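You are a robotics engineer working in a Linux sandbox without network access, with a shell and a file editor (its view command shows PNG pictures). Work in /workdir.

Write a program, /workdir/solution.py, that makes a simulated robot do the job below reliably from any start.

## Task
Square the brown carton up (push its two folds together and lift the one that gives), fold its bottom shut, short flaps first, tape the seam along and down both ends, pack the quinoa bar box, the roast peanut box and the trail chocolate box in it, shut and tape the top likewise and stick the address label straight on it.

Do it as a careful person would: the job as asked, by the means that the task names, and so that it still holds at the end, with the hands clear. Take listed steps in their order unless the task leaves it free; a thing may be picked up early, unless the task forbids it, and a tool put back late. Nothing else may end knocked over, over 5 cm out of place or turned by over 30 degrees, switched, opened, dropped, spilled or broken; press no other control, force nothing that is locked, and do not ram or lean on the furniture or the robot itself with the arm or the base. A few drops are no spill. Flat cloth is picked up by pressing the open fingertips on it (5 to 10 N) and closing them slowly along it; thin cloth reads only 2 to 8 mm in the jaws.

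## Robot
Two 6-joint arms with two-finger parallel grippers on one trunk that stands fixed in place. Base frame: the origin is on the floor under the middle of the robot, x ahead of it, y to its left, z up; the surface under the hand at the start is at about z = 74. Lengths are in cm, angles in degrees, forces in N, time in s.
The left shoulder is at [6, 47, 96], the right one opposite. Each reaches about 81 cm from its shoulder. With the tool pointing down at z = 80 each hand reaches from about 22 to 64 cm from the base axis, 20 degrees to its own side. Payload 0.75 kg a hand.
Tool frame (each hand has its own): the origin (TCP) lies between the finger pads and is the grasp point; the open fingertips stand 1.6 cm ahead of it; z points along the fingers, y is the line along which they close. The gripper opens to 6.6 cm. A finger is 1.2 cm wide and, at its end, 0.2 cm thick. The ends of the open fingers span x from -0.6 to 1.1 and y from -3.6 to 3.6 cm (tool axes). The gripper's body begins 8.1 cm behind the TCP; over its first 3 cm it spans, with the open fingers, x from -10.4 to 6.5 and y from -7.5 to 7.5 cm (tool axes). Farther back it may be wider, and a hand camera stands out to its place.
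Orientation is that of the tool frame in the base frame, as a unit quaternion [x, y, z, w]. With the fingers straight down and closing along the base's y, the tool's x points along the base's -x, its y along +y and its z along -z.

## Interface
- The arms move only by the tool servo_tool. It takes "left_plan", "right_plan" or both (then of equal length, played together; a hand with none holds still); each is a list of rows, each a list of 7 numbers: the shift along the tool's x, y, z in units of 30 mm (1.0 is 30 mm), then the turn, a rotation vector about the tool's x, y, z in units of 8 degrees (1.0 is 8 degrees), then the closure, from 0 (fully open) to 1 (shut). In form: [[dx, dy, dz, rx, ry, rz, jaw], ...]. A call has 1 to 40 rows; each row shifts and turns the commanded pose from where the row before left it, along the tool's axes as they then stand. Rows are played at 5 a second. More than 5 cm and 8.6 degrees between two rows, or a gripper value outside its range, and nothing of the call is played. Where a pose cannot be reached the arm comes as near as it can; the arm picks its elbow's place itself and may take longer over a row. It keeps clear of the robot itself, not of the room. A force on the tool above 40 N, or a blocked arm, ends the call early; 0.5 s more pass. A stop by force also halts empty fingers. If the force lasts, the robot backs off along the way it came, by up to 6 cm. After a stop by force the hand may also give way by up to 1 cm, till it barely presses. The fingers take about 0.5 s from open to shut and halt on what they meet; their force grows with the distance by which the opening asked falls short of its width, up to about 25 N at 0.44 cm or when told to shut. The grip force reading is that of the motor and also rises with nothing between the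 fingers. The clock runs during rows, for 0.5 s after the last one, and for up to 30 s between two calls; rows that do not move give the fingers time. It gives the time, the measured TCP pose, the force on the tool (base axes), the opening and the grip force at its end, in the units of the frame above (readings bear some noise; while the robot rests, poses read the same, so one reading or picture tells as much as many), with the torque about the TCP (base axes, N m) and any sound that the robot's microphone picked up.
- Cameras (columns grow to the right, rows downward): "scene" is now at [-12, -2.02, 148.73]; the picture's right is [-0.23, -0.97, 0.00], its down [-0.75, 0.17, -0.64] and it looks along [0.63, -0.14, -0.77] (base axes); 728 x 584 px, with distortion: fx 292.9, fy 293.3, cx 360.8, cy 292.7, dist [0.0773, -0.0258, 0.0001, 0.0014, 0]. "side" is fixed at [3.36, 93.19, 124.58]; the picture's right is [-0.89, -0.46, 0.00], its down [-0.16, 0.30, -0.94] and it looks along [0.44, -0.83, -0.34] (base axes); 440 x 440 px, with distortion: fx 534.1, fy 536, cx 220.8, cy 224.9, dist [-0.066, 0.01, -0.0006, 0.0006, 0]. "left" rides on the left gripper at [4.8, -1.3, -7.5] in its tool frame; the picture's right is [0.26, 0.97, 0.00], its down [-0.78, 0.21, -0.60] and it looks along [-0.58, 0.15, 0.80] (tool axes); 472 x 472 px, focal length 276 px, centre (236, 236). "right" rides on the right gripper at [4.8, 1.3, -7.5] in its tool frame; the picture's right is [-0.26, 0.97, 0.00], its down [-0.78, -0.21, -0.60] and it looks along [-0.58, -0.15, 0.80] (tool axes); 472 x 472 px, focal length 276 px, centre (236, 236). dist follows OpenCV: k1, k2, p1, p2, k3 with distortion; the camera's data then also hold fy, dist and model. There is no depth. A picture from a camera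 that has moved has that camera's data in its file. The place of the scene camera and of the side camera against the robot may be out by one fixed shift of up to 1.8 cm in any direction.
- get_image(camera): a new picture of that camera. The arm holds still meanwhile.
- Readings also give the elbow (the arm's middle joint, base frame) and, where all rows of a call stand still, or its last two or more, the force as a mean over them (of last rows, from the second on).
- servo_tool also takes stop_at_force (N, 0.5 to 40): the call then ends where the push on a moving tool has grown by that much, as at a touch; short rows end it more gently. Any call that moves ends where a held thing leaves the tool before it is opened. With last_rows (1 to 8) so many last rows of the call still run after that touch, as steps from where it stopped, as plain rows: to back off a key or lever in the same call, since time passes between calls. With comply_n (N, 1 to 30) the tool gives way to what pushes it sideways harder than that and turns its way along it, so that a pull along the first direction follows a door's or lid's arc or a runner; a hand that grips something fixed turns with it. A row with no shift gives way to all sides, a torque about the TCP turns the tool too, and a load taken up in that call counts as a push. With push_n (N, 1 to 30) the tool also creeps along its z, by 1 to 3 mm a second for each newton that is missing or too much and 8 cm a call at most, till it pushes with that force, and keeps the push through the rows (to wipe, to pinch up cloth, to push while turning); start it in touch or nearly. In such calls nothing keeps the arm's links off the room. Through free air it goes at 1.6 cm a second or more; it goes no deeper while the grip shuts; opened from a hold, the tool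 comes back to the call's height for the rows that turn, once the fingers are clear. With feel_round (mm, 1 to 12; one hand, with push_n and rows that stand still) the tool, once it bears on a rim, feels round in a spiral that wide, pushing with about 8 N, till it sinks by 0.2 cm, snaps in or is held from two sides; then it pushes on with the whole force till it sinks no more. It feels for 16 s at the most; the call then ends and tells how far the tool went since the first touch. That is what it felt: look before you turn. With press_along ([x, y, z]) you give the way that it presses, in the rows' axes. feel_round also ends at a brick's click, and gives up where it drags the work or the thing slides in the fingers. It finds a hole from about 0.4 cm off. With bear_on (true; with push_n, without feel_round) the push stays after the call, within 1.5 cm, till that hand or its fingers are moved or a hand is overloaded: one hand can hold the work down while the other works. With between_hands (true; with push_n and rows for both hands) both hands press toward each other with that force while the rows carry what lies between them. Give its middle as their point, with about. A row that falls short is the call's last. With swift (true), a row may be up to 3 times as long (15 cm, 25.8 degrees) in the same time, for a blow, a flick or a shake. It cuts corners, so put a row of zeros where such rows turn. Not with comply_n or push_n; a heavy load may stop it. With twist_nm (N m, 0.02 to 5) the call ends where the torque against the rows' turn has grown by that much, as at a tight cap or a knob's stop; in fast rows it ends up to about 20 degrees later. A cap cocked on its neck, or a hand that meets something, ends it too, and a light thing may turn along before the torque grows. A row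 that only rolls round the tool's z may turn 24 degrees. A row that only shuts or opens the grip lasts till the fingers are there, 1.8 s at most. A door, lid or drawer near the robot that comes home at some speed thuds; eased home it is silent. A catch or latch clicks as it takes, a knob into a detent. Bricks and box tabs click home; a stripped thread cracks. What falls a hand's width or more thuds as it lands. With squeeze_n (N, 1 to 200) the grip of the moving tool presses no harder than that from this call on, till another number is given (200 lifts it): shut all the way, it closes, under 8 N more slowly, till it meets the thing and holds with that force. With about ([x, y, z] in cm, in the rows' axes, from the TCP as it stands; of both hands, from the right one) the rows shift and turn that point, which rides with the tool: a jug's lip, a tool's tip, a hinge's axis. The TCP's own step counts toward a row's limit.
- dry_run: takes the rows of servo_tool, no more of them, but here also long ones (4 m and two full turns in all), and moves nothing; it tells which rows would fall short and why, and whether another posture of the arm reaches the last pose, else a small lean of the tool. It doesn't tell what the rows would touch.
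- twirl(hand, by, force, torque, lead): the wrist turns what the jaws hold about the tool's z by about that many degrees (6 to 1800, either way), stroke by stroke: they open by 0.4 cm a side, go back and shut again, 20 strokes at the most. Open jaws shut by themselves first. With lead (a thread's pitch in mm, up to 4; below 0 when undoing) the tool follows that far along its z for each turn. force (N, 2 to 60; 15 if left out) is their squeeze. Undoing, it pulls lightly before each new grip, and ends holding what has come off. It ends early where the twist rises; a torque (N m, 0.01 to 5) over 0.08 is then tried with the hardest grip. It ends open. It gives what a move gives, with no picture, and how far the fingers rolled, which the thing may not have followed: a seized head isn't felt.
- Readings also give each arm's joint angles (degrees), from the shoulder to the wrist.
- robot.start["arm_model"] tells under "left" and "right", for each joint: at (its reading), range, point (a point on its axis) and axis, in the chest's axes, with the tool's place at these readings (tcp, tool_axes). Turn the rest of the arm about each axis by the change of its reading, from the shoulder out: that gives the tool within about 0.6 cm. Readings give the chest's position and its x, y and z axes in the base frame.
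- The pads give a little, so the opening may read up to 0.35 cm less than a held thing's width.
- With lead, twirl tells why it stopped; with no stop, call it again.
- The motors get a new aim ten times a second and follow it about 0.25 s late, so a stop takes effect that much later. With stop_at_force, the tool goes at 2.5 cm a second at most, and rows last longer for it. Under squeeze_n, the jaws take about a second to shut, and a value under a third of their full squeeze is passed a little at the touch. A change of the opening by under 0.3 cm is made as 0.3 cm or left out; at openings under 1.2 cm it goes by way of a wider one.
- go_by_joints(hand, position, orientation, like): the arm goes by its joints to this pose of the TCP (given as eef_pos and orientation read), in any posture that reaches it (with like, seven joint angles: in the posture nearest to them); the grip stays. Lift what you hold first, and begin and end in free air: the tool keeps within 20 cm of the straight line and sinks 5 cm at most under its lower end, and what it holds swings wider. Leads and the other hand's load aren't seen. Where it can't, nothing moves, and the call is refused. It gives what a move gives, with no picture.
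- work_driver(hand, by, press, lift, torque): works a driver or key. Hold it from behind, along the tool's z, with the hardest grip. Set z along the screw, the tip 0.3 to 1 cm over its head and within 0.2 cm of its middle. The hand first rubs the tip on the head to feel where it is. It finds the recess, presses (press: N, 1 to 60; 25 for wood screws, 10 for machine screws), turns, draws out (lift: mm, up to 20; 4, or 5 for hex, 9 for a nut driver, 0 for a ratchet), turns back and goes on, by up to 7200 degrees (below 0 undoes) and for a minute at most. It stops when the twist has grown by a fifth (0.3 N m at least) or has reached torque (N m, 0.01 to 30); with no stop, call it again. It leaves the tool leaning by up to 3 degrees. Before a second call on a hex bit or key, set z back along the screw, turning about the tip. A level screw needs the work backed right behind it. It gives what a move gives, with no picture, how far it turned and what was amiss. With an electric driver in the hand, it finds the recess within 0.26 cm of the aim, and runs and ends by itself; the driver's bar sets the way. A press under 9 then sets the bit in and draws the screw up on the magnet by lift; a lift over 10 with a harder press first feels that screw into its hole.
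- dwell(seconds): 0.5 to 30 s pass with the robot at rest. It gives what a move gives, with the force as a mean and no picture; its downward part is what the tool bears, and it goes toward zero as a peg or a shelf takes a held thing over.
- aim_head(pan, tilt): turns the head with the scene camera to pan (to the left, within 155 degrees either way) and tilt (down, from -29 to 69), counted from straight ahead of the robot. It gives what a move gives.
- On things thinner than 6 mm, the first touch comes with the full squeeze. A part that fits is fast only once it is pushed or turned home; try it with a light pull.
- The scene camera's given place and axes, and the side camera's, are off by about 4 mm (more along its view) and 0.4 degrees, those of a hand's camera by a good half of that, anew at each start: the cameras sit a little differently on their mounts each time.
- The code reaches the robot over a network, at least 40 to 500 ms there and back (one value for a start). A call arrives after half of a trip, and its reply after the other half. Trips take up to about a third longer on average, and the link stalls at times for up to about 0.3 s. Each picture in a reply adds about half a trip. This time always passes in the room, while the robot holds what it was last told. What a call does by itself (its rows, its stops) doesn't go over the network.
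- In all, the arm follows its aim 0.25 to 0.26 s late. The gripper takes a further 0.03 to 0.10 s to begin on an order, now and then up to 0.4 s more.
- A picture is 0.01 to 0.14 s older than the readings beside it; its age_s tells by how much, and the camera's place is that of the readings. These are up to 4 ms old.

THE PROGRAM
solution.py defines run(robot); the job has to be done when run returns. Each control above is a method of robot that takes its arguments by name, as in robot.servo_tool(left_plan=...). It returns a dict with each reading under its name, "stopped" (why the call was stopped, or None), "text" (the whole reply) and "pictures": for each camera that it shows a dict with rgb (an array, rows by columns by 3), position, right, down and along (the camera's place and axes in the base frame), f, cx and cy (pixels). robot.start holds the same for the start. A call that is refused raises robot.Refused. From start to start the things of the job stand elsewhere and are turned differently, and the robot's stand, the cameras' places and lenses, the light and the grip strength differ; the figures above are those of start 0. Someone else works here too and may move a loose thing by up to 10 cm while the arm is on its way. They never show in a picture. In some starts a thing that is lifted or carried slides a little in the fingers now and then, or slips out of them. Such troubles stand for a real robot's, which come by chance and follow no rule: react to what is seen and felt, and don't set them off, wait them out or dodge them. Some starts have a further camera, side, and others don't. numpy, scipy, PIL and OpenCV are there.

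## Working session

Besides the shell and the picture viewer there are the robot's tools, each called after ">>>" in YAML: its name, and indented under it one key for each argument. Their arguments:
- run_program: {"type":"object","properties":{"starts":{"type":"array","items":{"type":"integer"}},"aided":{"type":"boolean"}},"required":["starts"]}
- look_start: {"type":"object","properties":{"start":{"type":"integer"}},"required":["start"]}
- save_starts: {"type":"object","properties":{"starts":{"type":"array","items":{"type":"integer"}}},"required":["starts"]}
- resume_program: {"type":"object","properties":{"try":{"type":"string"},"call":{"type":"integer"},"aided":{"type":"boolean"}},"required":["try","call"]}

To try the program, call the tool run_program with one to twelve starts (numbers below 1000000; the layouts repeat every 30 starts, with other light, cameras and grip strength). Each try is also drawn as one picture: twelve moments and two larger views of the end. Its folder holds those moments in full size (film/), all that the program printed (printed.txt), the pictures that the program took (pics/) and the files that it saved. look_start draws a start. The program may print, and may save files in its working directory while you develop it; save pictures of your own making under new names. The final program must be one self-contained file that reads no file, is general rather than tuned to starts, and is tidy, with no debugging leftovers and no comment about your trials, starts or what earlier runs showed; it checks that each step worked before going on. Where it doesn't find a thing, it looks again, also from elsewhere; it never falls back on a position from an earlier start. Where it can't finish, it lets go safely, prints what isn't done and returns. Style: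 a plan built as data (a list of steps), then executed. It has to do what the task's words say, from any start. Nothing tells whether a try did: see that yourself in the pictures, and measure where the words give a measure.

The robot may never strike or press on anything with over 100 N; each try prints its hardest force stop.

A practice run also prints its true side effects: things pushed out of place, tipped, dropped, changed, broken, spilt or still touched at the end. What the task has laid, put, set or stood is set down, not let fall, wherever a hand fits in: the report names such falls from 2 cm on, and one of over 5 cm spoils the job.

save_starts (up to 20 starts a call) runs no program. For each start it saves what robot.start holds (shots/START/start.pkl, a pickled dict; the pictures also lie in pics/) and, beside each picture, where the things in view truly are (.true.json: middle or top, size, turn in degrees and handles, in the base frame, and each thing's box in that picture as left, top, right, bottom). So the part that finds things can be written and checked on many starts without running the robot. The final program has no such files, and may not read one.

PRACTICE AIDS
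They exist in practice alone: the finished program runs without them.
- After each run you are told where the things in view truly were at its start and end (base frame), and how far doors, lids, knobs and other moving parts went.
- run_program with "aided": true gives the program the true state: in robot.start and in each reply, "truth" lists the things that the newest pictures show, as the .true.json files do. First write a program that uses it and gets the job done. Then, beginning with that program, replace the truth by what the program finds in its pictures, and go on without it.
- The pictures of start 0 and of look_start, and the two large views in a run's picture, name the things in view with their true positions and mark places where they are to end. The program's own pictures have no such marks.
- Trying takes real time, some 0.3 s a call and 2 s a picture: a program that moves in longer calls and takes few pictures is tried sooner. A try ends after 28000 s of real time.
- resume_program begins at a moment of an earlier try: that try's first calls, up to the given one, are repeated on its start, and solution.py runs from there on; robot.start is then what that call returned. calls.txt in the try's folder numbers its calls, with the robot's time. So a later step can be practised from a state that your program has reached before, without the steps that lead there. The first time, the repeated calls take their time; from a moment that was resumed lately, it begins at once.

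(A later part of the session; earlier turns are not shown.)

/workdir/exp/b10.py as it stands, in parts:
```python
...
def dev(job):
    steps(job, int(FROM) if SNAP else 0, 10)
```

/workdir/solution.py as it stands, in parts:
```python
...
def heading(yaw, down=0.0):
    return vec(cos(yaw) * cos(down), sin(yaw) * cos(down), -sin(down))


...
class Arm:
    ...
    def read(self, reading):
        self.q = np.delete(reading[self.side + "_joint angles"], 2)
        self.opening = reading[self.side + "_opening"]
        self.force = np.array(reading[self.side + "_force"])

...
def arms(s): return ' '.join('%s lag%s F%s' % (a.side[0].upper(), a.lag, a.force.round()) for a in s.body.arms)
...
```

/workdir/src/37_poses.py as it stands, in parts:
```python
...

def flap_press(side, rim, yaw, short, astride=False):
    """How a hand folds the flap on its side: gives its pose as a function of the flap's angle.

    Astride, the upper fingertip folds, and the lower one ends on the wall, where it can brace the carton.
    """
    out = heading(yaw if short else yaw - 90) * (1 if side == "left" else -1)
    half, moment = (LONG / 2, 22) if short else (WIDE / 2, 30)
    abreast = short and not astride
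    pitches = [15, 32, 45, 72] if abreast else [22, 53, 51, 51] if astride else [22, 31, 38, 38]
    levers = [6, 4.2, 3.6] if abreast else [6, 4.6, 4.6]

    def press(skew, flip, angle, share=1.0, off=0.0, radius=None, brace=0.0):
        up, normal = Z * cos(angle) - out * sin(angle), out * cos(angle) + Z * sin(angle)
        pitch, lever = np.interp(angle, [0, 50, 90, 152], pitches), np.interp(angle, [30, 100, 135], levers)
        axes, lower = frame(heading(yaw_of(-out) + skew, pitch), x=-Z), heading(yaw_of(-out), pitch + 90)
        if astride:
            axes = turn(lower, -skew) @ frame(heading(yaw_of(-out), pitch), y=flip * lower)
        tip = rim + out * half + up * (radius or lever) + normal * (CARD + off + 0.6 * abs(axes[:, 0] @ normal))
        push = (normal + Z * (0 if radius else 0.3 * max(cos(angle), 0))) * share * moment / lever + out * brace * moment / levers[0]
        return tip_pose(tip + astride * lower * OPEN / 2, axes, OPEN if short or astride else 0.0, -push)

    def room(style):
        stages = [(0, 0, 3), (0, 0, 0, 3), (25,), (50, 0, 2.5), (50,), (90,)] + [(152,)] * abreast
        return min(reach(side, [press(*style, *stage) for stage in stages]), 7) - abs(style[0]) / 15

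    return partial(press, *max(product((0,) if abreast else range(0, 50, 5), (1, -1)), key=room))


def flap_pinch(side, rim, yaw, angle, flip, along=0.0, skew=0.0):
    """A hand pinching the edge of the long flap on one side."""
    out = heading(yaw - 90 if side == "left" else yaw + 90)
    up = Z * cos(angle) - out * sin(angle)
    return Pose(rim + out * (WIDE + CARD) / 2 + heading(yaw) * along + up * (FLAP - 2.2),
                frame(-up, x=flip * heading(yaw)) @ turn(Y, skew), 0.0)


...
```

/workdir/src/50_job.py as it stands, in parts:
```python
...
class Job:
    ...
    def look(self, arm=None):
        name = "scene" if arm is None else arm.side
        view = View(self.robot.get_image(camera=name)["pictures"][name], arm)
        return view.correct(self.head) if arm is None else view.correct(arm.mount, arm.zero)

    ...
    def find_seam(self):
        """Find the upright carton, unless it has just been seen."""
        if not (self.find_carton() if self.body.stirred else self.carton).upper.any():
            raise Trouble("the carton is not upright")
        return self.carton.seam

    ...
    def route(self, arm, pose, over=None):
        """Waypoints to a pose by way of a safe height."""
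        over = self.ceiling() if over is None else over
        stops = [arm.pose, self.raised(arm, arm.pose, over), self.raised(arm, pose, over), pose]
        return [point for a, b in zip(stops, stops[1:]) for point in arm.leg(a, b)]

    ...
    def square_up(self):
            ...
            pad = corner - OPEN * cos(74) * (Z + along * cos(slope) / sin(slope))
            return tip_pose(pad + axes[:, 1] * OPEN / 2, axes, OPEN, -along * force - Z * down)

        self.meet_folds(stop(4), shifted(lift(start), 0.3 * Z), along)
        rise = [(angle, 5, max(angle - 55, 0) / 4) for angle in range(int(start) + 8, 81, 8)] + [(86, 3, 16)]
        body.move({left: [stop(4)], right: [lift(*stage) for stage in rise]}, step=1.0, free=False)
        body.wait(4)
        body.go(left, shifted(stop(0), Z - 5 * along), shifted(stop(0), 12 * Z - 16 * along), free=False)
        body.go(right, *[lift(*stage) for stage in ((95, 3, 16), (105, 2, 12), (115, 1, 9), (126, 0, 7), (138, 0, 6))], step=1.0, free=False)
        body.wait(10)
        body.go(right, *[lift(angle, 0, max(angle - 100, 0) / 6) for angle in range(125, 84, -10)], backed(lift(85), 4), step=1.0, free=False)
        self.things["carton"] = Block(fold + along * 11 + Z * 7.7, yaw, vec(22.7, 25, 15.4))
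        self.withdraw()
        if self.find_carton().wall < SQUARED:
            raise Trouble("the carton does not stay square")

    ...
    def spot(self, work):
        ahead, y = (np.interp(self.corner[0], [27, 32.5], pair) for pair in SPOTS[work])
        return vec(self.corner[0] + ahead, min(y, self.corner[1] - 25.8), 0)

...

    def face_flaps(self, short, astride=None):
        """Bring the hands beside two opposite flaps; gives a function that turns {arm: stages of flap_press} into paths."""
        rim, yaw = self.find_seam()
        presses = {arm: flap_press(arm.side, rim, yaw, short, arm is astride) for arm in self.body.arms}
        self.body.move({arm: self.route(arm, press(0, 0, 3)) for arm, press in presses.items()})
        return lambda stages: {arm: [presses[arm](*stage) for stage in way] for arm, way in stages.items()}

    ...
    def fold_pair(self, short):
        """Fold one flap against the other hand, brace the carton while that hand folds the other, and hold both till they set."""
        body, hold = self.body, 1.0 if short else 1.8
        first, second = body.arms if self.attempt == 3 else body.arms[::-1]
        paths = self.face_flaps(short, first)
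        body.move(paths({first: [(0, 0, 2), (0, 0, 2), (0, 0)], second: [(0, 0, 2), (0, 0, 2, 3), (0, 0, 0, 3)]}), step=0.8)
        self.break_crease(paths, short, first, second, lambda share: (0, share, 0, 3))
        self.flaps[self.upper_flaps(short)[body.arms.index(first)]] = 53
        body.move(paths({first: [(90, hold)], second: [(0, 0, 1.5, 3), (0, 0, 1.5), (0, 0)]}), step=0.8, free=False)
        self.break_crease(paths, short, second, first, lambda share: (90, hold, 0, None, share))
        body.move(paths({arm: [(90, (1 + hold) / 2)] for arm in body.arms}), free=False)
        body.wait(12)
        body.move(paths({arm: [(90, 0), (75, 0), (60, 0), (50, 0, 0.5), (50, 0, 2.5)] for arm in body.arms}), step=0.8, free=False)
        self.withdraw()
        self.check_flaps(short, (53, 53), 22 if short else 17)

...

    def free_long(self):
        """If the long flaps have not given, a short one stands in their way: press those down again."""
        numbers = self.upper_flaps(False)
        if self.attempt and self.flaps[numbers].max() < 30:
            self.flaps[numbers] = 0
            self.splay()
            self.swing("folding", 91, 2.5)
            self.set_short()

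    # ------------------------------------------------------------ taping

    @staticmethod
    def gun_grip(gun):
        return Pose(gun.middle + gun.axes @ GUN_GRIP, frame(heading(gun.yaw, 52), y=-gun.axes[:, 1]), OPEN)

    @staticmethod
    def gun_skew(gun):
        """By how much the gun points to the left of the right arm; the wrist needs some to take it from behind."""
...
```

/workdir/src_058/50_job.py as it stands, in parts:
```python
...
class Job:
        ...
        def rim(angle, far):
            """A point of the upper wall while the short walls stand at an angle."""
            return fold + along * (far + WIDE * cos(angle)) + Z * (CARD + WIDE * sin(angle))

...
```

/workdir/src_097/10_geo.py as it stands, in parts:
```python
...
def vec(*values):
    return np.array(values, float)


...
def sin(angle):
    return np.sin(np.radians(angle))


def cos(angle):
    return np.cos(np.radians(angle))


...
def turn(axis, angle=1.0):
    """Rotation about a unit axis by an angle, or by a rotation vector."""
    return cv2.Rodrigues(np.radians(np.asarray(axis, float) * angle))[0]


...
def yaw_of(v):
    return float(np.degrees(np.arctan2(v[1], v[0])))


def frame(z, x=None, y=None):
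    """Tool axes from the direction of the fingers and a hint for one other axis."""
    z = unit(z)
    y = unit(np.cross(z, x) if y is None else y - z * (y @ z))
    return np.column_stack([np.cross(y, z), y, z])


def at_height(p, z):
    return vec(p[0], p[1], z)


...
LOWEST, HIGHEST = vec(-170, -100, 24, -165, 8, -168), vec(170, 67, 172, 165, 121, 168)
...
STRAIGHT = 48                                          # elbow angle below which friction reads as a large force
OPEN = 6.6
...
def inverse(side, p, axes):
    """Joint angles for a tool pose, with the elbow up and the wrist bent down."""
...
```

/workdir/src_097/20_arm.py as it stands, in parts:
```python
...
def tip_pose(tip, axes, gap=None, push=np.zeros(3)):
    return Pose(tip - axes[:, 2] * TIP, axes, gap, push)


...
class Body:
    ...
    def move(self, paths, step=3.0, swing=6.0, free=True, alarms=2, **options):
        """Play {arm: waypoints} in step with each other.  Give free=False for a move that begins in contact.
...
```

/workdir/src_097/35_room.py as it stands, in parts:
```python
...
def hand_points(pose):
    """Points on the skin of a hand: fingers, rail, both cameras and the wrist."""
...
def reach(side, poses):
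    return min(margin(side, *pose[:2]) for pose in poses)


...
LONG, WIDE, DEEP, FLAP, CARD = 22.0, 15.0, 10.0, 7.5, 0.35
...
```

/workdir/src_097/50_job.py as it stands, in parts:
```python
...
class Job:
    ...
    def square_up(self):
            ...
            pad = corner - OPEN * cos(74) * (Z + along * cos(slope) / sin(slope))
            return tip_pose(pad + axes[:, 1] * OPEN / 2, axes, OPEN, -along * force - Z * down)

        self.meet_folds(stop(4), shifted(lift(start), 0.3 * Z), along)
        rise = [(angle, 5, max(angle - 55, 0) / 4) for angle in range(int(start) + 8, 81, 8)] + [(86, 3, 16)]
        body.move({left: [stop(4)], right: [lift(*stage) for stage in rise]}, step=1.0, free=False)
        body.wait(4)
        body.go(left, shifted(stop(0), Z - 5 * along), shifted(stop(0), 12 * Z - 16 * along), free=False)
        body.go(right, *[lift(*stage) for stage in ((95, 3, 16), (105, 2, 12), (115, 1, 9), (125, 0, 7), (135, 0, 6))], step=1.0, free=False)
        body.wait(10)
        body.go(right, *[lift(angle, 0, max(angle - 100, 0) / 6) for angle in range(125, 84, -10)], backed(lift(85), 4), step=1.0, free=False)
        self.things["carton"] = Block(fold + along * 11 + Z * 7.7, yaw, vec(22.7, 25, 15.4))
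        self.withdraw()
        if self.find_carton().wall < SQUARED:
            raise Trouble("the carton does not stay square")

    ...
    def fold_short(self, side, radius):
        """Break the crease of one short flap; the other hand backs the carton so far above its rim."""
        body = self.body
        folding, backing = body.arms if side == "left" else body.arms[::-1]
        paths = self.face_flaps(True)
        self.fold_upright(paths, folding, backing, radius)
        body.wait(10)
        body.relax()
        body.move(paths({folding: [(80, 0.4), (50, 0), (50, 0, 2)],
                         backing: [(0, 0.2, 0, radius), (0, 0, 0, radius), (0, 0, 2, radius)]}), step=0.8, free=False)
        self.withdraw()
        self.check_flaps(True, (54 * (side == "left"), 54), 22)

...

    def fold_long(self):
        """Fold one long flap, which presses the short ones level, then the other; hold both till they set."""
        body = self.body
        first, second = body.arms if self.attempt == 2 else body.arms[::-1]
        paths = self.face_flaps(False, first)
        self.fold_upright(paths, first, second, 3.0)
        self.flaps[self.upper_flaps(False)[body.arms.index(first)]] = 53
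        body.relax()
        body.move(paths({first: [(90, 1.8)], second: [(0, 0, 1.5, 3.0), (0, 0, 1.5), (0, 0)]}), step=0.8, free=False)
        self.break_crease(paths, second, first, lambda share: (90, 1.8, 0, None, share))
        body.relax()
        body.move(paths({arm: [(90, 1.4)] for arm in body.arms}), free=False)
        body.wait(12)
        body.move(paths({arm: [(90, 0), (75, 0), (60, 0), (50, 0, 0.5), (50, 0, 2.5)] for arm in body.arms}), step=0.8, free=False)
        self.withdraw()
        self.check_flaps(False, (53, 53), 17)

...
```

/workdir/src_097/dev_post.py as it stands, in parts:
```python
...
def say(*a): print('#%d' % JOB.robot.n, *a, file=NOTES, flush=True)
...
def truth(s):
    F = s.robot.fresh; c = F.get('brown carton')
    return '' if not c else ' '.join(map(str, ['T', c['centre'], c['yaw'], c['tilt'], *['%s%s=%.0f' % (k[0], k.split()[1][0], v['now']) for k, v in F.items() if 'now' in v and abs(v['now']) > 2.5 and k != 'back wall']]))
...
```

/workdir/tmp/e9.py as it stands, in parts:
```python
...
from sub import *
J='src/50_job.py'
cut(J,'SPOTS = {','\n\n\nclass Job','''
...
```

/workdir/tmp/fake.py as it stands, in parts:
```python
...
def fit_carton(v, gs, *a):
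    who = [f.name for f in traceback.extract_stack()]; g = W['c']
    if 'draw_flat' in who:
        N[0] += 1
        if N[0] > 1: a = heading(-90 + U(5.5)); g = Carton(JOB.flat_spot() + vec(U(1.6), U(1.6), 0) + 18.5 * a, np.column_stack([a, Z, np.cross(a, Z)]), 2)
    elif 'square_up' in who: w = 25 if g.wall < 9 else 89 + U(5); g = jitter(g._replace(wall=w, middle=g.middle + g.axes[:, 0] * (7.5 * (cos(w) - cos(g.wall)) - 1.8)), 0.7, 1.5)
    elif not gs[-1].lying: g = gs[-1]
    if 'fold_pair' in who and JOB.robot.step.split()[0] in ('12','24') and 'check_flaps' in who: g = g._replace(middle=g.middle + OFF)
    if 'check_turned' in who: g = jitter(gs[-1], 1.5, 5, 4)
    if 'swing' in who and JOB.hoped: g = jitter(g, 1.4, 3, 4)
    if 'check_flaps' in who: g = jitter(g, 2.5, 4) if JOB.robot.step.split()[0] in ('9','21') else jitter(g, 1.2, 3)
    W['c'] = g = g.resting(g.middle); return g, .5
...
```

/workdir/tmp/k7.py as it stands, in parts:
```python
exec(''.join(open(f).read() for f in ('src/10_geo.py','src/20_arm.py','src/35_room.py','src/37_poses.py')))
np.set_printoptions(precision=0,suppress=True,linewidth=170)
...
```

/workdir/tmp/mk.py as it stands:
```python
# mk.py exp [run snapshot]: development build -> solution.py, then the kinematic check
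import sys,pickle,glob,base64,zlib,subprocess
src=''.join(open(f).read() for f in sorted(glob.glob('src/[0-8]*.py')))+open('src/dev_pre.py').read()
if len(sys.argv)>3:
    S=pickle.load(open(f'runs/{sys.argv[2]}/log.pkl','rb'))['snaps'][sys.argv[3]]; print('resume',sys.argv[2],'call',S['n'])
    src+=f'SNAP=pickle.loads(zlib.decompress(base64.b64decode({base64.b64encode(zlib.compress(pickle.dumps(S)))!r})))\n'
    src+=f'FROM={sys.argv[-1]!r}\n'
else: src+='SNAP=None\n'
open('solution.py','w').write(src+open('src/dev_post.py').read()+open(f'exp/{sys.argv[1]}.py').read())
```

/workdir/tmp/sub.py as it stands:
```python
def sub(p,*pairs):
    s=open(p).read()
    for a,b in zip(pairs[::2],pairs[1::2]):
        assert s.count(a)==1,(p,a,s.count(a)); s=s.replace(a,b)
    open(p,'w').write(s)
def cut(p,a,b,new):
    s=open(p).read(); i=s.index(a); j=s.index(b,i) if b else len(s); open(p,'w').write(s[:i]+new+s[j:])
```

View /workdir/tmp/a.png

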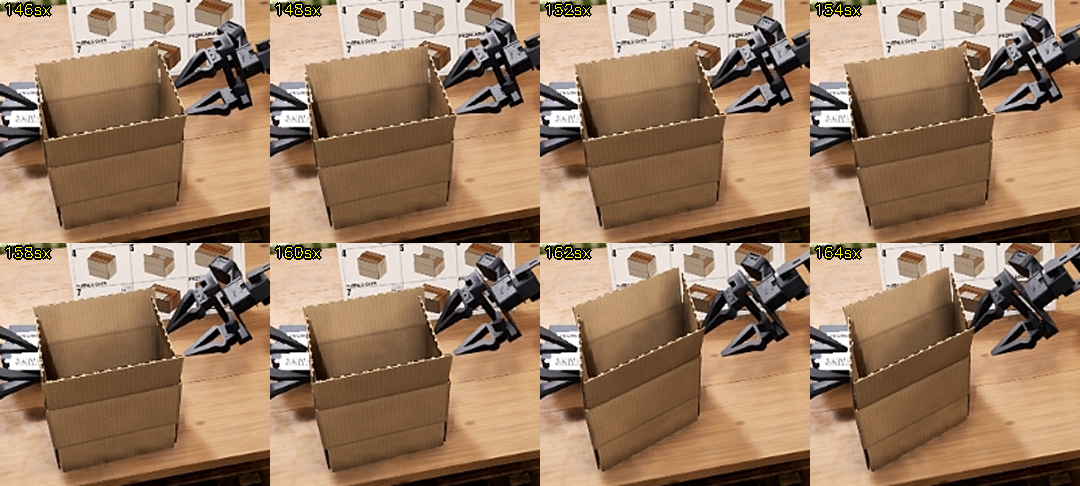

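```bash
cd /workdir && cp -r src src_101 && cp src_097/37_poses.py src_097/80_plan.py src/ && cat > tmp/e.py <<'E'
exec(open('tmp/sub.py').read())
old=open('src_097/50_job.py').read()
cut('src/50_job.py',"    def face_flaps(","    def free_long(",old[old.index("    def face_flaps("):old.index("    def free_long(")])
s=open('src/50_job.py').read()
if 'def fold_long' not in s:
    i=old.index("    def fold_long("); j=old.index("    # ------------------------------------------------------------ taping")
    sub('src/50_job.py',"    # ------------------------------------------------------------ taping",old[i:j]+"    # ------------------------------------------------------------ taping")
sub('src/50_job.py',"(126, 0, 7), (138, 0, 6))","(125, 0, 7), (135, 0, 6))",
"def face_flaps(self, short, astride=None):","def face_flaps(self, short, astride=None, aside=0.0):",
"flap_press(arm.side, rim, yaw, short,","flap_press(arm.side, rim + heading(yaw + 90) * aside, yaw, short,",
'''backs the carton so far above its rim."""
''','''backs the carton so far above its rim.

        Squeezed from end to end, the open tube tends to shear flat again: the fingers work beside the long flap that stops this.
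        """
''',
'''body.arms[::-1]
        paths = self.face_flaps(True)
''','''body.arms[::-1]
        paths = self.face_flaps(True, aside=-2.8 if side == "left" else 2.8)
''')
sub('src/37_poses.py',"(145,)","(152,)")
E
python3 tmp/e.py; diff src_097/50_job.py src/50_job.py | grep -c '^[<>]'; sed -i "s/if 'fold_pair' in who and JOB/if 'fold_long' in who and JOB/" tmp/fake.py; python3 tmp/mk.py b10 101_start41 9 8; sed -i 's/else 0, 10)/else 0, 9)/' solution.py
```

```text
36
resume 101_start41 call 140
```

>>> resume_program:
  try: "101_start41"
  call: 140
  aided: true

```text
start 41: the program ran to its end; ended at 477 s after 42 calls; force stops 0; side effects: none; picture: runs/103_start41/film.png
truly, at the start (base frame, cm): brown carton middle [49.2, -19.1, 74.2], turned -77.0 degrees; quinoa bar box middle [41.9, 0.1, 75.9], turned -12.0 degrees; brown carton inside top [44.9, -20.1, 81.8], turned -77.0 degrees; roast peanut box middle [41.8, 12.0, 76.0], turned 17.0 degrees; trail chocolate box middle [52.9, 5.3, 75.5], turned -85.0 degrees; address label middle [61.7, 5.7, 81.5], turned -101.0 degrees; brown carton left bottom flap middle [40.1, -17.6, 74.8], turned to 0.0 degrees (shut 90.0, open 0.0); brown carton front bottom flap middle [40.6, -21.2, 74.2], turned to 0.0 degrees (shut 90.0, open 0.0); brown carton left wall middle [48.4, -15.7, 74.8], turned to 2.0 degrees (shut 90.0, open 0.0); brown carton back bottom flap middle [44.0, -35.7, 75.1], turned to 0.0 degrees (shut 90.0, open 0.0); brown carton right bottom flap middle [45.2, -39.1, 74.4], turned to -0.0 degrees (shut 90.0, open 0.0); brown carton back wall middle [52.6, -33.7, 75.1], turned to 178.0 degrees (shut 90.0, open 0.0); label feeder middle [64.2, 5.2, 77.7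], turned -101.0 degrees; brown carton left top flap middle [56.7, -13.8, 74.8], turned to 0.0 degrees (shut 90.0, open 0.0); brown carton front top flap middle [57.9, -17.1, 74.2], turned to 0.0 degrees (shut 90.0, open 0.0); brown carton right wall middle [53.4, -37.2, 74.4], turned to 2.0 degrees (shut 90.0, open 0.0)
truly, at the end (base frame, cm): brown carton middle [52.0, -7.7, 86.6], turned 93.0 degrees; quinoa bar box middle [46.9, 30.8, 75.9], turned -90.0 degrees; brown carton inside top [44.4, -8.1, 91.1], turned 93.0 degrees; roast peanut box middle [37.3, 31.3, 76.0], turned -89.0 degrees; trail chocolate box middle [56.4, 30.0, 75.5], turned -89.0 degrees; address label middle [61.7, 5.7, 81.5], turned -101.0 degrees; red tape gun middle [55.4, -56.6, 76.9], turned 6.0 degrees
truly, parts that move: brown carton left bottom flap turns from 90 (shut) to 0 (open) degrees: 0 at the start, 0 to 71.5 on the way, 41 at the end; brown carton front bottom flap turns from 90 (shut) to 0 (open) degrees: 0 at the start, -15.5 to 0 on the way, -9.8 at the end; brown carton left wall turns from 90 (shut) to 0 (open) degrees: 2 at the start, 2 to 89.5 on the way, 86.3 at the end; brown carton back bottom flap turns from 90 (shut) to 0 (open) degrees: 0 at the start, -16.5 to 0 on the way, -9 at the end; brown carton right bottom flap turns from 90 (shut) to 0 (open) degrees: -0 at the start, -0 to 80.8 on the way, 47 at the end; brown carton back wall turns from 90 (shut) to 0 (open) degrees: 178 at the start, 90.5 to 178 on the way, 93.7 at the end; brown carton left top flap turns from 90 (shut) to 0 (open) degrees: 0 at the start, 0 to 0 on the way, 0 at the end; brown carton front top flap turns from 90 (shut) to 0 (open) degrees: 0 at the start, 0 to 5.7 on the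 way, 1.3 at the end
end at call 182 9 fold_short
```

```bash
cd /workdir && sed -e 's/  */ /g' runs/103_start41/notes.txt | cut -c1-170
```

```text
#140 -- 8 fold the bottom's right short flap
#141 carton [44.7 -8.5 86.5] yaw 90 wall 88 q 0.66 [-12. -10. 0. -2.] T [51.5, -8.2, 86.6] 91.0 90
#153 hold L lag[-0.2 -0.3 0.4] F[ 3. 0. -1.] R lag[-0.8 0.3 -1.2] F[-4. -7. 25.] T [52.2, -7.8, 86.6] 95.0 90 rb=5 lb=70 rw=84 lw=84 bb=-15 fb=-13
#157 carton [45.1 -8.1 86.5] yaw 93 wall 87 q 0.71 [-14. -10. 8. 42.] T [51.9, -7.7, 86.6] 93.0 90
#157 -- 9 fold the bottom's left short flap
#161 crease L lag[0.1 0. 0.3] F[-3. 5. 0.] R lag[-0.3 -0. 0. ] F[-3. -3. 2.] T [51.8, -7.5, 86.6] 94.0 90 rb=8 lw=89 lb=41 rw=89 fb=-10 bb=-9
#163 crease L lag[-0.3 -0.3 -0.2] F[-5. 6. 2.] R lag[-0.3 -0. 0. ] F[-1. -3. 0.] T [51.4, -7.5, 86.7] 96.0 90 rb=15 lw=87 lb=41 rw=87 fb=-10 bb=-9
#165 crease L lag[-0.2 -0.2 -0.3] F[-4. 7. 3.] R lag[-0.3 -0. 0. ] F[ 2. -3. 2.] T [51.5, -7.5, 86.7] 96.0 90 rb=25 lw=88 lb=41 fb=-10 rw=88 bb=-9
#167 crease L lag[-0.4 -0.2 -0.5] F[-4. 8. 4.] R lag[-0.2 0.2 0.2] F[ 4. -2. -1.] T [51.6, -7.7, 86.6] 95.0 90 rb=32 lw=88 lb=41 fb=-12 rw=88 bb=-9
#169 crease L lag[-0.2 0.1 -0.6] F[-6. 8. 6.] R lag[-0.2 0.2 0.2] F[ 5. -1. -1.] T [51.6, -7.8, 86.6] 95.0 90 rb=42 lw=88 lb=41 fb=-14 rw=88 bb=-9
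#171 crease L lag[-0.2 0.2 -0.5] F[-6. 7. 9.] R lag[-0.2 0.2 0.2] F[ 4. -3. -2.] T [51.7, -7.8, 86.6] 94.0 90 rb=53 lw=88 lb=41 fb=-16 rw=88 bb=-9
#173 crease L lag[ 0. 0.1 -0.4] F[-5. 4. 9.] R lag[-0.2 0.2 0.2] F[ 3. -1. -3.] T [51.8, -7.8, 86.6] 94.0 90 rb=66 lw=87 lb=41 rw=87 fb=-15 bb=-9
#175 crease L lag[-0.1 0.1 -0.3] F[-6. 6. 9.] R lag[-0.2 0.2 0.2] F[ 5. -2. -2.] T [52.0, -7.8, 86.6] 93.0 90 rb=77 lw=86 lb=41 rw=86 fb=-14 bb=-9 ft=4
#177 crease L lag[-0.4 0.2 -0.8] F[-4. 3. 12.] R lag[-0.2 0.2 0.3] F[ 3. -2. -2.] T [52.1, -7.8, 86.6] 92.0 90 rb=80 lw=86 lb=41 rw=86 fb=-14 bb=-9 ft=6
#178 hold L lag[-0.4 0.2 -0.8] F[-4. 3. 12.] R lag[-0.2 0.2 0.3] F[ 3. -2. -2.] T [52.1, -7.8, 86.6] 92.0 90 rb=80 lw=86 lb=41 rw=86 fb=-14 bb=-9 ft=6
#182 carton [45.2 -7.9 86.5] yaw 92 wall 86 q 0.74 [-14. -10. 50. 42.] T [52.0, -7.7, 86.6] 93.0 90
```

```bash
cd /workdir && cat > exp/m2.py <<'E'
PICS = 1
def st(tag):
    JOB.look(None, 'x'); say(tag, arms(JOB), truth(JOB))
def dev(job):
    body = job.body; L, R = body.arms
    rim, yaw = job.find_seam(); out = -heading(yaw)
    back = flap_press('left', rim, yaw, True)
    def pad(angle, share=1.0, off=0.0, flip=1):
        up, normal = Z * cos(angle) - out * sin(angle), out * cos(angle) + Z * sin(angle)
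        pitch = 90; lower = heading(yaw, pitch + 90)
        tip = rim + out * LONG / 2 + up * 6 + normal * (CARD + off)
        return tip_pose(tip - lower * 1.5, frame(heading(yaw, pitch), y=flip * lower), 3.0, -normal * share * 22 / 6)
    flip = max((1, -1), key=lambda f: reach('right', [pad(a, flip=f) for a in (0, 45, 90)])); pad = partial(pad, flip=flip)
    body.move({L: job.route(L, back(0, 0, 3)), R: job.route(R, pad(0, 0, 1.3))})
    body.move({R: [pad(0, 0, 1.3), pad(0, 0, 1.3), pad(0, 0)], L: [back(0, 0, 2), back(0, 0, 2, 3), back(0, 0, 0, 3)]}, step=0.8); st('touch')
    for a in (0, 8, 16, 20, 24, 28, 34, 40, 50, 60, 70, 80, 90):
        body.move({R: [pad(a)], L: [back(0, cos(a), 0, 3)]}, step=1.5, swing=7, free=False); st(a)
E
python3 tmp/mk.py m2 101_start41 9
```

```text
resume 101_start41 call 140
```

>>> resume_program:
  try: "101_start41"
  call: 140
  aided: true

```text
start 41: the program ran to its end; ended at 416 s after 30 calls; force stops 0; side effects: parcel left bottom is still touched; parcel right bottom is still touched; picture: runs/104_start41/film.png
truly, at the start (base frame, cm): brown carton middle [49.2, -19.1, 74.2], turned -77.0 degrees; quinoa bar box middle [41.9, 0.1, 75.9], turned -12.0 degrees; brown carton inside top [44.9, -20.1, 81.8], turned -77.0 degrees; roast peanut box middle [41.8, 12.0, 76.0], turned 17.0 degrees; trail chocolate box middle [52.9, 5.3, 75.5], turned -85.0 degrees; address label middle [61.7, 5.7, 81.5], turned -101.0 degrees; brown carton left bottom flap middle [40.1, -17.6, 74.8], turned to 0.0 degrees (shut 90.0, open 0.0); brown carton front bottom flap middle [40.6, -21.2, 74.2], turned to 0.0 degrees (shut 90.0, open 0.0); brown carton left wall middle [48.4, -15.7, 74.8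], turned to 2.0 degrees (shut 90.0, open 0.0); brown carton back bottom flap middle [44.0, -35.7, 75.1], turned to 0.0 degrees (shut 90.0, open 0.0); brown carton right bottom flap middle [45.2, -39.1, 74.4], turned to -0.0 degrees (shut 90.0, open 0.0); brown carton back wall middle [52.6, -33.7, 75.1], turned to 178.0 degrees (shut 90.0, open 0.0); label feeder middle [64.2, 5.2, 77.7], turned -101.0 degrees; brown carton left top flap middle [56.7, -13.8, 74.8], turned to 0.0 degrees (shut 90.0, open 0.0); brown carton front top flap middle [57.9, -17.1, 74.2], turned to 0.0 degrees (shut 90.0, open 0.0); brown carton right wall middle [53.4, -37.2, 74.4], turned to 2.0 degrees (shut 90.0, open 0.0)
truly, at the end (base frame, cm): brown carton middle [51.5, -8.0, 86.6], turned 91.0 degrees; quinoa bar box middle [46.9, 30.8, 75.9], turned -90.0 degrees; brown carton inside top [43.9, -8.1, 91.1], turned 91.0 degrees; roast peanut box middle [37.3, 31.3, 76.0], turned -89.0 degrees; trail chocolate box middle [56.4, 30.0, 75.5], turned -89.0 degrees; address label middle [61.7, 5.7, 81.5], turned -101.0 degrees; brown carton right bottom flap middle [43.7, 3.0, 95.1], turned to 2.7 degrees (shut 90.0, open 0.0); brown carton left bottom flap middle [44.0, -15.4, 91.1], turned to 93.7 degrees (shut 90.0, open 0.0); brown carton right wall middle [43.7, 3.1, 86.6], turned to 89.3 degrees (shut 90.0, open 0.0); brown carton front bottom flap middle [52.2, -8.0, 95.5], turned to -9.7 degrees (shut 90.0, open 0.0); brown carton left wall middle [44.0, -19.2, 86.6], turned to 89.3 degrees (shut 90.0, open 0.0); brown carton back bottom flap middle [35.6, -8.1, 95.5], turned to -8.8 degrees (shut 90.0, open 0.0); brown carton back wall middle [36.2, -8.1, 86.6], turned to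 90.7 degrees (shut 90.0, open 0.0); brown carton left top flap middle [44.0, -19.2, 78.2], turned to 0.0 degrees (shut 90.0, open 0.0); brown carton right top flap middle [43.7, 3.1, 78.2], turned to -0.0 degrees (shut 90.0, open 0.0); brown carton front top flap middle [51.5, -8.0, 77.8], turned to 0.8 degrees (shut 90.0, open 0.0)
truly, parts that move: brown carton left bottom flap turns from 90 (shut) to 0 (open) degrees: 0 at the start, 0 to 93.7 on the way, 93.7 at the end; brown carton front bottom flap turns from 90 (shut) to 0 (open) degrees: 0 at the start, -9.7 to 0 on the way, -9.7 at the end; brown carton left wall turns from 90 (shut) to 0 (open) degrees: 2 at the start, 2 to 89.5 on the way, 89.3 at the end; brown carton back bottom flap turns from 90 (shut) to 0 (open) degrees: 0 at the start, -8.8 to 0 on the way, -8.8 at the end; brown carton right bottom flap turns from 90 (shut) to 0 (open) degrees: -0 at the start, -0 to 5.2 on the way, 2.7 at the end; brown carton back wall turns from 90 (shut) to 0 (open) degrees: 178 at the start, 90.5 to 178 on the way, 90.7 at the end; brown carton left top flap turns from 90 (shut) to 0 (open) degrees: 0 at the start, 0 to 0 on the way, 0 at the end; brown carton front top flap turns from 90 (shut) to 0 (open) degrees: 0 at the start, 0 to 1.5 on the way, 0.8 at the end
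end at call 170
```

```bash
cd /workdir && sed -e 's/  */ /g' runs/104_start41/notes.txt | cut -c1-170
```

```text
#141 carton [44.7 -8.5 86.5] yaw 90 wall 88 q 0.66 [-12. -10. 0. -2.] T [51.5, -8.2, 86.6] 91.0 90
#144 touch L lag[0.3 0. 0.1] F[-3. 3. 2.] R lag[-0. -0. 0.2] F[-4. -3. -2.] T [51.5, -8.2, 86.6] 91.0 90 rw=88 lw=88 fb=-10 bb=-9
#146 0 L lag[0.3 0.4 0.1] F[-4. 3. 1.] R lag[ 0.1 -0.5 0.2] F[-4. -5. -2.] T [51.3, -8.3, 86.7] 91.0 90 lb=4 rw=90 lw=90 fb=-10 bb=-9
#148 8 L lag[0.3 0.4 0.1] F[-3. 4. 0.] R lag[ 0. -0.2 0.2] F[-5. -6. -1.] T [51.4, -8.2, 86.6] 91.0 90 rb=4 lb=10 rw=89 lw=89 fb=-10 bb=-9
#150 16 L lag[0.3 0.4 0.1] F[-4. 4. 1.] R lag[-0.1 0.1 0.2] F[-4. -7. 0.] T [51.4, -8.1, 86.6] 91.0 90 rb=5 lb=14 rw=89 fb=-10 lw=89 bb=-9
#152 20 L lag[0.3 0.4 0.1] F[-2. 5. 0.] R lag[-0.1 0.1 0.2] F[-6. -8. 1.] T [51.5, -8.1, 86.6] 91.0 90 rb=5 lb=18 rw=89 fb=-10 lw=89 bb=-9
#154 24 L lag[0.4 0.4 0. ] F[-3. 4. 1.] R lag[-0.1 0.1 0.2] F[-5. -6. 2.] T [51.5, -8.1, 86.6] 91.0 90 rb=5 lb=23 rw=89 fb=-10 bb=-9 lw=89
#156 28 L lag[0.4 0.4 0.1] F[-2. 3. 1.] R lag[-0.2 0.2 0.1] F[-3. -7. 2.] T [51.5, -8.1, 86.6] 91.0 90 rb=5 lb=25 rw=89 fb=-10 bb=-9 lw=89
#158 34 L lag[0.4 0.4 0. ] F[-3. 5. 2.] R lag[-0.2 0.2 0.2] F[-4. -6. 3.] T [51.5, -8.1, 86.6] 91.0 90 rb=5 lb=32 rw=89 fb=-10 bb=-9 lw=89
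#160 40 L lag[0.3 0.4 0. ] F[-2. 4. 2.] R lag[-0.1 0.1 0.2] F[-3. -6. 2.] T [51.5, -8.1, 86.6] 91.0 90 rb=5 lb=39 rw=89 fb=-10 bb=-9 lw=89
#162 50 L lag[0.3 0.4 0. ] F[-2. 3. 1.] R lag[-0.2 -0. 0.4] F[-5. -6. 3.] T [51.5, -8.1, 86.6] 91.0 90 rb=5 lb=52 rw=89 fb=-10 bb=-9 lw=89
#164 60 L lag[0.3 0.3 0.1] F[-3. 2. 2.] R lag[-0.2 0. 0.5] F[-4. -7. 3.] T [51.5, -8.1, 86.6] 91.0 90 rb=5 lb=64 rw=89 fb=-10 bb=-9 lw=89
#166 70 L lag[0.2 0.3 0.1] F[-2. 2. 1.] R lag[-0.4 0.1 0.2] F[ 0. -2. 5.] T [51.6, -8.0, 86.6] 91.0 90 rb=5 lb=72 rw=89 fb=-10 bb=-9 lw=89
#168 80 L lag[0.2 0.3 0.1] F[-1. 1. 1.] R lag[-0.2 0.2 0.4] F[ 3. -1. 5.] T [51.5, -8.0, 86.6] 91.0 90 rb=4 lb=83 rw=89 fb=-10 bb=-9 lw=89
#170 90 L lag[0.1 0.2 0.1] F[0. 2. 1.] R lag[-0.2 0.3 0.4] F[2. 1. 5.] T [51.5, -8.0, 86.6] 91.0 90 rb=3 lb=94 rw=89 fb=-10 lw=89 bb=-9
```

```bash
cd /workdir && cat > tmp/e.py <<'E'
exec(open('tmp/sub.py').read())
cut('src/37_poses.py',"def flap_press(","def flap_pinch(",'''# A way to bear on a flap: whether it is a short one, the finger that bears (1 upper, -1 lower, 0 both abreast), the opening,
# and the fingers' pitch and their distance from the crease as the flap goes down.  Only the pads grip: a finger's back skids.
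Touch = namedtuple("Touch", "short finger gap pitches levers")
HOOK = Touch(True, -1, OPEN, [80] * 4, [6] * 3)                     # folds with the lower pad
PROP = Touch(True, -1, OPEN, [55] * 4, [6] * 3)                     # backs the carton with the lower pad
TUCK = Touch(True, 0, OPEN, [15, 32, 45, 72], [6, 4.2, 3.6])        # presses a flap into the carton
ASTRIDE = Touch(False, 1, OPEN, [22, 53, 51, 51], [6, 4.6, 4.6])    # the lower finger ends on the wall and can brace it
POKE = Touch(False, 0, 0.0, [22, 31, 38, 38], [6, 4.6, 4.6])


def flap_press(side, rim, yaw, touch):
    """How a hand folds the flap on its side: gives its pose as a function of the flap's angle."""
    out = heading(yaw if touch.short else yaw - 90) * (1 if side == "left" else -1)
    half, moment = (LONG / 2, 22) if touch.short else (WIDE / 2, 30)

    def press(skew, flip, angle, share=1.0, off=0.0, radius=None, brace=0.0):
        up, normal = Z * cos(angle) - out * sin(angle), out * cos(angle) + Z * sin(angle)
        pitch, lever = np.interp(angle, [0, 50, 90, 152], touch.pitches), np.interp(angle, [30, 100, 135], touch.levers)
        axes, lower = frame(heading(yaw_of(-out) + skew, pitch), x=-Z), heading(yaw_of(-out), pitch + 90)
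        if touch.finger:
            axes = turn(lower, -skew) @ frame(heading(yaw_of(-out), pitch), y=flip * lower)
        tip = rim + out * half + up * (radius or lever) + normal * (CARD + off + 0.6 * abs(axes[:, 0] @ normal))
        push = (normal + Z * (0 if radius else 0.3 * max(cos(angle), 0))) * share * moment / lever + out * brace * moment / touch.levers[0]
        return tip_pose(tip + touch.finger * lower * OPEN / 2, axes, touch.gap, -push)

    def room(style):
        stages = [(0, 0, 3), (0, 0, 0, 3), (25,), (50, 0, 2.5), (50,), (90,)] + [(152,)] * (touch is TUCK)
        return min(reach(side, [press(*style, *stage) for stage in stages]), 7) - abs(style[0]) / 15

    return partial(press, *max(product((0,) if touch.short else range(0, 50, 5), (1, -1)), key=room))


''')
cut('src/50_job.py',"    def face_flaps(","        self.body.move({arm: self.route(arm, press(0, 0, 3))",'''    def face_flaps(self, touches):
        """Bring the hands beside two opposite flaps; gives a function that turns {arm: stages of flap_press} into paths."""
        rim, yaw = self.find_seam()
        presses = {arm: flap_press(arm.side, rim, yaw, touch) for arm, touch in touches.items()}
''')
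sub('src/50_job.py',"(125, 0, 7), (135, 0, 6))","(126, 0, 7), (138, 0, 6))",
'''backs the carton so far above its rim.

        Squeezed from end to end, the open tube tends to shear flat again: the fingers work beside the long flap that stops this.
        """
''','''backs the carton so far above its rim."""
''',
'''self.face_flaps(True, aside=-2.8 if side == "left" else 2.8)''','self.face_flaps({folding: HOOK, backing: PROP})',
"self.face_flaps(True)","self.face_flaps({self.left: TUCK, self.right: TUCK})",
"self.face_flaps(False, first)","self.face_flaps({first: ASTRIDE, second: POKE})")
E
python3 tmp/e.py; cat > tmp/sk.py <<'E'
exec(open('/workdir/tmp/lib.py').read())
for c in ((27,25.5),(32.5,25.5),(32.5,35.5),(27.8,20.2)):
    job=Job.__new__(Job); job.corner=vec(*c,74); rim=at_height(job.spot('folding'),91.5)
    o=[]
    for side in ('left','right'):
        for T,st in ((HOOK,[(0,0,3),(0,),(45,),(90,)]),(PROP,[(0,0,3),(0,0,0,3),(0,0,2,-0.8),(0,0,0,-0.8)])):
            p=flap_press(side,rim,91,T); P=[p(*s) for s in st]
            o.append((side[0],p.args[1],round(reach(side,P)),[round(reach(side,[p.func(0,f,*s) for s in st])) for f in (1,-1)]))
    hl,hr,pl,pr=[flap_press(s,rim,91,T) for T in (HOOK,PROP) for s in ('left','right')]
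    d=lambda a,b: np.linalg.norm(hand_points(a)[:,None]-hand_points(b),axis=2).min().round(1)
    print(c,o,[d(hr(a),pl(0,0,0,3)) for a in (45,70,90)],[d(hl(a),pr(0,0,0,-0.8)) for a in (45,70,90)])
E
python3 tmp/sk.py; python3 tmp/mk.py diag && sh tmp/fall.sh | cut -c1-200
```

```text
(27, 25.5) [('l', 1, -13, [-13, -13]), ('l', 1, 33, [33, 23]), ('r', 1, 15, [15, 47]), ('r', -1, 47, [-10, 47])] [np.float64(5.9), np.float64(4.3), np.float64(3.6)] [np.float64(6.4), np.float64(4.4), np.float64(3.9)]
(32.5, 25.5) [('l', 1, -13, [-13, -13]), ('l', 1, 32, [32, 15]), ('r', 1, 17, [17, 35]), ('r', -1, 48, [-11, 48])] [np.float64(5.9), np.float64(4.3), np.float64(3.6)] [np.float64(6.4), np.float64(4.4), np.float64(3.9)]
(32.5, 35.5) [('l', 1, -13, [-13, -13]), ('l', 1, 32, [32, 15]), ('r', 1, 17, [17, 35]), ('r', -1, 48, [-11, 48])] [np.float64(5.9), np.float64(4.3), np.float64(3.6)] [np.float64(6.4), np.float64(4.4), np.float64(3.9)]
(27.8, 20.2) [('l', 1, -13, [-13, -13]), ('l', 1, 33, [33, 22]), ('r', 1, 15, [15, 46]), ('r', -1, 47, [-10, 47])] [np.float64(5.9), np.float64(4.3), np.float64(3.6)] [np.float64(6.4), np.float64(4.4), np.float64(3.9)]
0: GAVE UP fold the bottom's left short flap the left arm cannot reach that far
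end at call 200 9 fold_short 
[27.  25.5 74. ] (array([ 39. , -13. ,  86.5]), 91, (array([ 57. , -66. ,  76.9]), np.float64(0.0)), (array([51. , 19.5, 75.5]), -90)) 'fold_short', ''), ('face_flaps', ''), ('move', '')] L lag[0. 0. 
1: GAVE UP fold the bottom's left short flap the left arm cannot reach that far
end at call 206 9 fold_short 
[32.5 25.5 74. ] (array([44.5, -8.5, 86.5]), 91, (array([ 58.7, -69.9,  76.9]), np.float64(14.0)), (array([56.5, 19.5, 75.5]), -90)) 'fold_short', ''), ('face_flaps', ''), ('move', '')] L lag[0. 0. 0.
2: GAVE UP fold the bottom's left short flap the left arm cannot reach that far
end at call 200 9 fold_short 
[32.5 35.5 74. ] (array([44.5, -8.5, 86.5]), 91, (array([ 57. , -66. ,  76.9]), np.float64(0.0)), (array([56.5, 29.5, 75.5]), -90)) 'fold_short', ''), ('face_flaps', ''), ('move', '')] L lag[0. 0. 0.]
3: GAVE UP fold the bottom's left short flap the left arm cannot reach that far
end at call 200 9 fold_short 
[32.5 35.5 74. ] (array([44.5, -8.5, 86.5]), 91, (array([ 51.3, -49.6,  76.9]), np.float64(15.0)), (array([56.5, 29.5, 75.5]), -90)) 'fold_short', ''), ('face_flaps', ''), ('move', '')] L lag[0. 0. 0.
4: GAVE UP fold the bottom's left short flap the left arm cannot reach that far
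end at call 200 9 fold_short 
[32.5 35.5 74. ] (array([44.5, -8.5, 86.5]), 91, (array([ 57. , -66. ,  76.9]), np.float64(0.0)), (array([56.5, 29.5, 75.5]), -90)) 'fold_short', ''), ('face_flaps', ''), ('move', '')] L lag[0. 0. 0.]
5: GAVE UP fold the bottom's left short flap the left arm cannot reach that far
end at call 206 9 fold_short 
[27.  25.5 74. ] (array([ 39. , -13. ,  86.5]), 91, (array([ 56.2, -69.1,  76.9]), np.float64(-6.0)), (array([51. , 19.5, 75.5]), -90)) 'fold_short', ''), ('face_flaps', ''), ('move', '')] L lag[0. 0.
6: GAVE UP fold the bottom's left short flap the left arm cannot reach that far
end at call 206 9 fold_short 
[27.  25.5 74. ] (array([ 39. , -13. ,  86.5]), 91, (array([ 57. , -66. ,  76.9]), np.float64(0.0)), (array([51. , 19.5, 75.5]), -90)) 'fold_short', ''), ('face_flaps', ''), ('move', '')] L lag[0. 0. 
7: GAVE UP fold the bottom's left short flap the left arm cannot reach that far
end at call 200 9 fold_short 
[32.5 35.5 74. ] (array([44.5, -8.5, 86.5]), 91, (array([ 57. , -66. ,  76.9]), np.float64(0.0)), (array([56.5, 29.5, 75.5]), -90)) 'fold_short', ''), ('face_flaps', ''), ('move', '')] L lag[0. 0. 0.]
8: GAVE UP fold the bottom's left short flap the left arm cannot reach that far
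end at call 194 9 fold_short 
[32.5 35.5 74. ] (array([44.5, -8.5, 86.5]), 91, (array([ 57. , -66. ,  76.9]), np.float64(0.0)), (array([56.5, 29.5, 75.5]), -90)) 'fold_short', ''), ('face_flaps', ''), ('move', '')] L lag[0. 0. 0.]
9: GAVE UP fold the bottom's left short flap the left arm cannot reach that far
end at call 206 9 fold_short 
[27.  25.5 74. ] (array([ 39. , -13. ,  86.5]), 91, (array([ 49.2, -62.9,  76.9]), np.float64(3.0)), (array([51. , 19.5, 75.5]), -90)) 'fold_short', ''), ('face_flaps', ''), ('move', '')] L lag[0. 0. 
10: GAVE UP fold the bottom's left short flap the left arm cannot reach that far
end at call 200 9 fold_short 
[32.5 35.5 74. ] (array([44.5, -8.5, 86.5]), 91, (array([ 57. , -66. ,  76.9]), np.float64(0.0)), (array([56.5, 29.5, 75.5]), -90)) 'fold_short', ''), ('face_flaps', ''), ('move', '')] L lag[0. 0. 0.]
11: GAVE UP fold the bottom's left short flap the left arm cannot reach that far
end at call 200 9 fold_short 
[32.5 35.5 74. ] (array([44.5, -8.5, 86.5]), 91, (array([ 55.4, -56.6,  76.9]), np.float64(6.0)), (array([56.5, 29.5, 75.5]), -90)) 'fold_short', ''), ('face_flaps', ''), ('move', '')] L lag[0. 0. 0.]
```

```bash
cd /workdir && cat > tmp/sk.py <<'E'
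exec(open('/workdir/tmp/lib.py').read())
for c in ((27,25.5),(32.5,35.5)):
  for pitch in (55,60,65,70):
    job=Job.__new__(Job); job.corner=vec(*c,74); rim=at_height(job.spot('folding'),91.5); T=HOOK._replace(pitches=[pitch]*4)
    o=[]; st=[(0,0,3),(0,),(45,),(90,),(0,0,0,3),(0,0,2,-0.8),(0,0,0,-0.8)]
    for side in ('left','right'):
        for d in (vec(0,0,0),vec(1.6,-2,0)):
            p=flap_press(side,rim+d,91,T); P=[p(*s) for s in st]
            o.append((side[0],p.args[1],[round(reach(side,[p.func(0,f,*s) for s in st])) for f in (1,-1)]))
    hl,hr=[flap_press(s,rim,91,T) for s in ('left','right')]
    d=lambda a,b: float(np.linalg.norm(hand_points(a)[:,None]-hand_points(b),axis=2).min().round(1))
    print(c,pitch,o,[d(hr(a),hl(0,0,0,3)) for a in (45,70,90)],[d(hl(a),hr(0,0,0,-0.8)) for a in (45,70,90)], [round(inverse('left',*hl(a)[:2])[2]) for a in (0,45,90)])
print(STRAIGHT,LOWEST)
E
python3 tmp/sk.py
```

```text
(27, 25.5) 55 [('l', 1, [20, 20]), ('l', 1, [-6, -6]), ('r', -1, [-10, 45]), ('r', -1, [-12, 47])] [7.2, 5.6, 5.7] [8.6, 6.3, 5.2] [61, 47, 45]
(27, 25.5) 60 [('l', 1, [8, 8]), ('l', 1, [-13, -13]), ('r', -1, [-10, 46]), ('r', -1, [-11, 48])] [6.6, 4.9, 5.0] [7.8, 5.6, 4.5] [53, 35, 32]
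(27, 25.5) 65 [('l', 1, [-13, -13]), ('l', 1, [-13, -13]), ('r', -1, [-4, 48]), ('r', -1, [-7, 50])] [6.0, 4.4, 4.4] [6.9, 5.0, 4.0] [44, 11, 11]
(27, 25.5) 70 [('l', 1, [-13, -13]), ('l', 1, [-13, -13]), ('r', -1, [3, 49]), ('r', -1, [-1, 50])] [4.9, 3.2, 3.7] [5.8, 4.2, 2.9] [31, 11, 11]
(32.5, 35.5) 55 [('l', 1, [20, 15]), ('l', 1, [-7, -7]), ('r', -1, [-11, 44]), ('r', -1, [-11, 43])] [7.2, 5.6, 5.7] [8.6, 6.3, 5.2] [58, 46, 45]
(32.5, 35.5) 60 [('l', 1, [9, 9]), ('l', 1, [-13, -13]), ('r', -1, [-4, 43]), ('r', -1, [-7, 42])] [6.6, 4.9, 5.0] [7.8, 5.6, 4.5] [51, 35, 33]
(32.5, 35.5) 65 [('l', 1, [-13, -13]), ('l', 1, [-13, -13]), ('r', -1, [2, 41]), ('r', -1, [-1, 41])] [6.0, 4.4, 4.4] [6.9, 5.0, 4.0] [42, 11, 11]
(32.5, 35.5) 70 [('l', 1, [-13, -13]), ('l', 1, [-13, -13]), ('r', 1, [7, 39]), ('r', 1, [4, 39])] [4.9, 3.2, 3.7] [5.8, 4.2, 2.9] [30, 11, 11]
48 [-170. -100.   24. -165.    8. -168.]
```

```bash
cd /workdir && sed -i 's/touch.finger \* lower \* OPEN \/ 2/touch.finger * lower * touch.gap \/ 2/' src/37_poses.py && cat > tmp/sk.py <<'E'
exec(open('/workdir/tmp/lib.py').read())
for c in ((27,25.5),(32.5,35.5)):
  job=Job.__new__(Job); job.corner=vec(*c,74); rim=at_height(job.spot('folding'),91.5)
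  for T in [TUCK]+[HOOK._replace(pitches=p,gap=g,levers=l) for p,g,l in (([55]*4,4,[6]*3),([50]*4,4,[6]*3),([50]*4,OPEN,[6]*3),([50]*4,5,[5.6]*3),([55,55,45,45],5,[5.6]*3),([45]*4,4,[6]*3))]:
    o=[]; st=[(0,0,3),(0,),(45,),(70,),(90,),(0,0,0,3)]
    for d in (vec(-1.6,2,0),vec(0,0,0),vec(1.6,-2,0)):
        p=flap_press('left',rim+d,91,T); o.append((round(reach('left',[p(*s) for s in st])),[round(inverse('left',*p(a)[:2])[2]) for a in (0,50,90)]))
    print(c,T.pitches,T.gap,T.levers[0],o)
E
python3 tmp/sk.py
```

```text
(27, 25.5) [15, 32, 45, 72] 6.6 6 [(29, [107, 92, 83]), (30, [100, 84, 75]), (27, [93, 76, 65])]
(27, 25.5) [55, 55, 55, 55] 4 6 [(29, [74, 63, 63]), (23, [65, 52, 51]), (8, [54, 35, 33])]
(27, 25.5) [50, 50, 50, 50] 4 6 [(32, [80, 70, 69]), (26, [71, 60, 59]), (19, [61, 47, 45])]
(27, 25.5) [50, 50, 50, 50] 6.6 6 [(31, [76, 66, 65]), (24, [67, 55, 54]), (13, [57, 40, 38])]
(27, 25.5) [50, 50, 50, 50] 5 5.6 [(32, [79, 69, 69]), (26, [70, 59, 58]), (19, [60, 46, 45])]
(27, 25.5) [55, 55, 45, 45] 5 5.6 [(34, [73, 63, 74]), (28, [64, 51, 65]), (12, [53, 35, 53])]
(27, 25.5) [45, 45, 45, 45] 4 6 [(33, [84, 75, 75]), (28, [77, 66, 65]), (22, [68, 55, 53])]
(32.5, 35.5) [15, 32, 45, 72] 6.6 6 [(36, [102, 89, 81]), (31, [95, 81, 72]), (26, [88, 72, 62])]
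(32.5, 35.5) [55, 55, 55, 55] 4 6 [(29, [72, 62, 63]), (23, [63, 51, 50]), (6, [51, 33, 32])]
(32.5, 35.5) [50, 50, 50, 50] 4 6 [(31, [77, 68, 68]), (25, [68, 58, 58]), (18, [58, 44, 44])]
(32.5, 35.5) [50, 50, 50, 50] 6.6 6 [(30, [74, 64, 65]), (24, [64, 53, 53]), (11, [53, 38, 37])]
(32.5, 35.5) [50, 50, 50, 50] 5 5.6 [(32, [76, 68, 68]), (26, [67, 57, 57]), (18, [57, 44, 43])]
(32.5, 35.5) [55, 55, 45, 45] 5 5.6 [(33, [71, 62, 73]), (27, [62, 50, 63]), (10, [50, 33, 51])]
(32.5, 35.5) [45, 45, 45, 45] 4 6 [(33, [81, 73, 73]), (27, [73, 64, 64]), (21, [64, 52, 52])]
```

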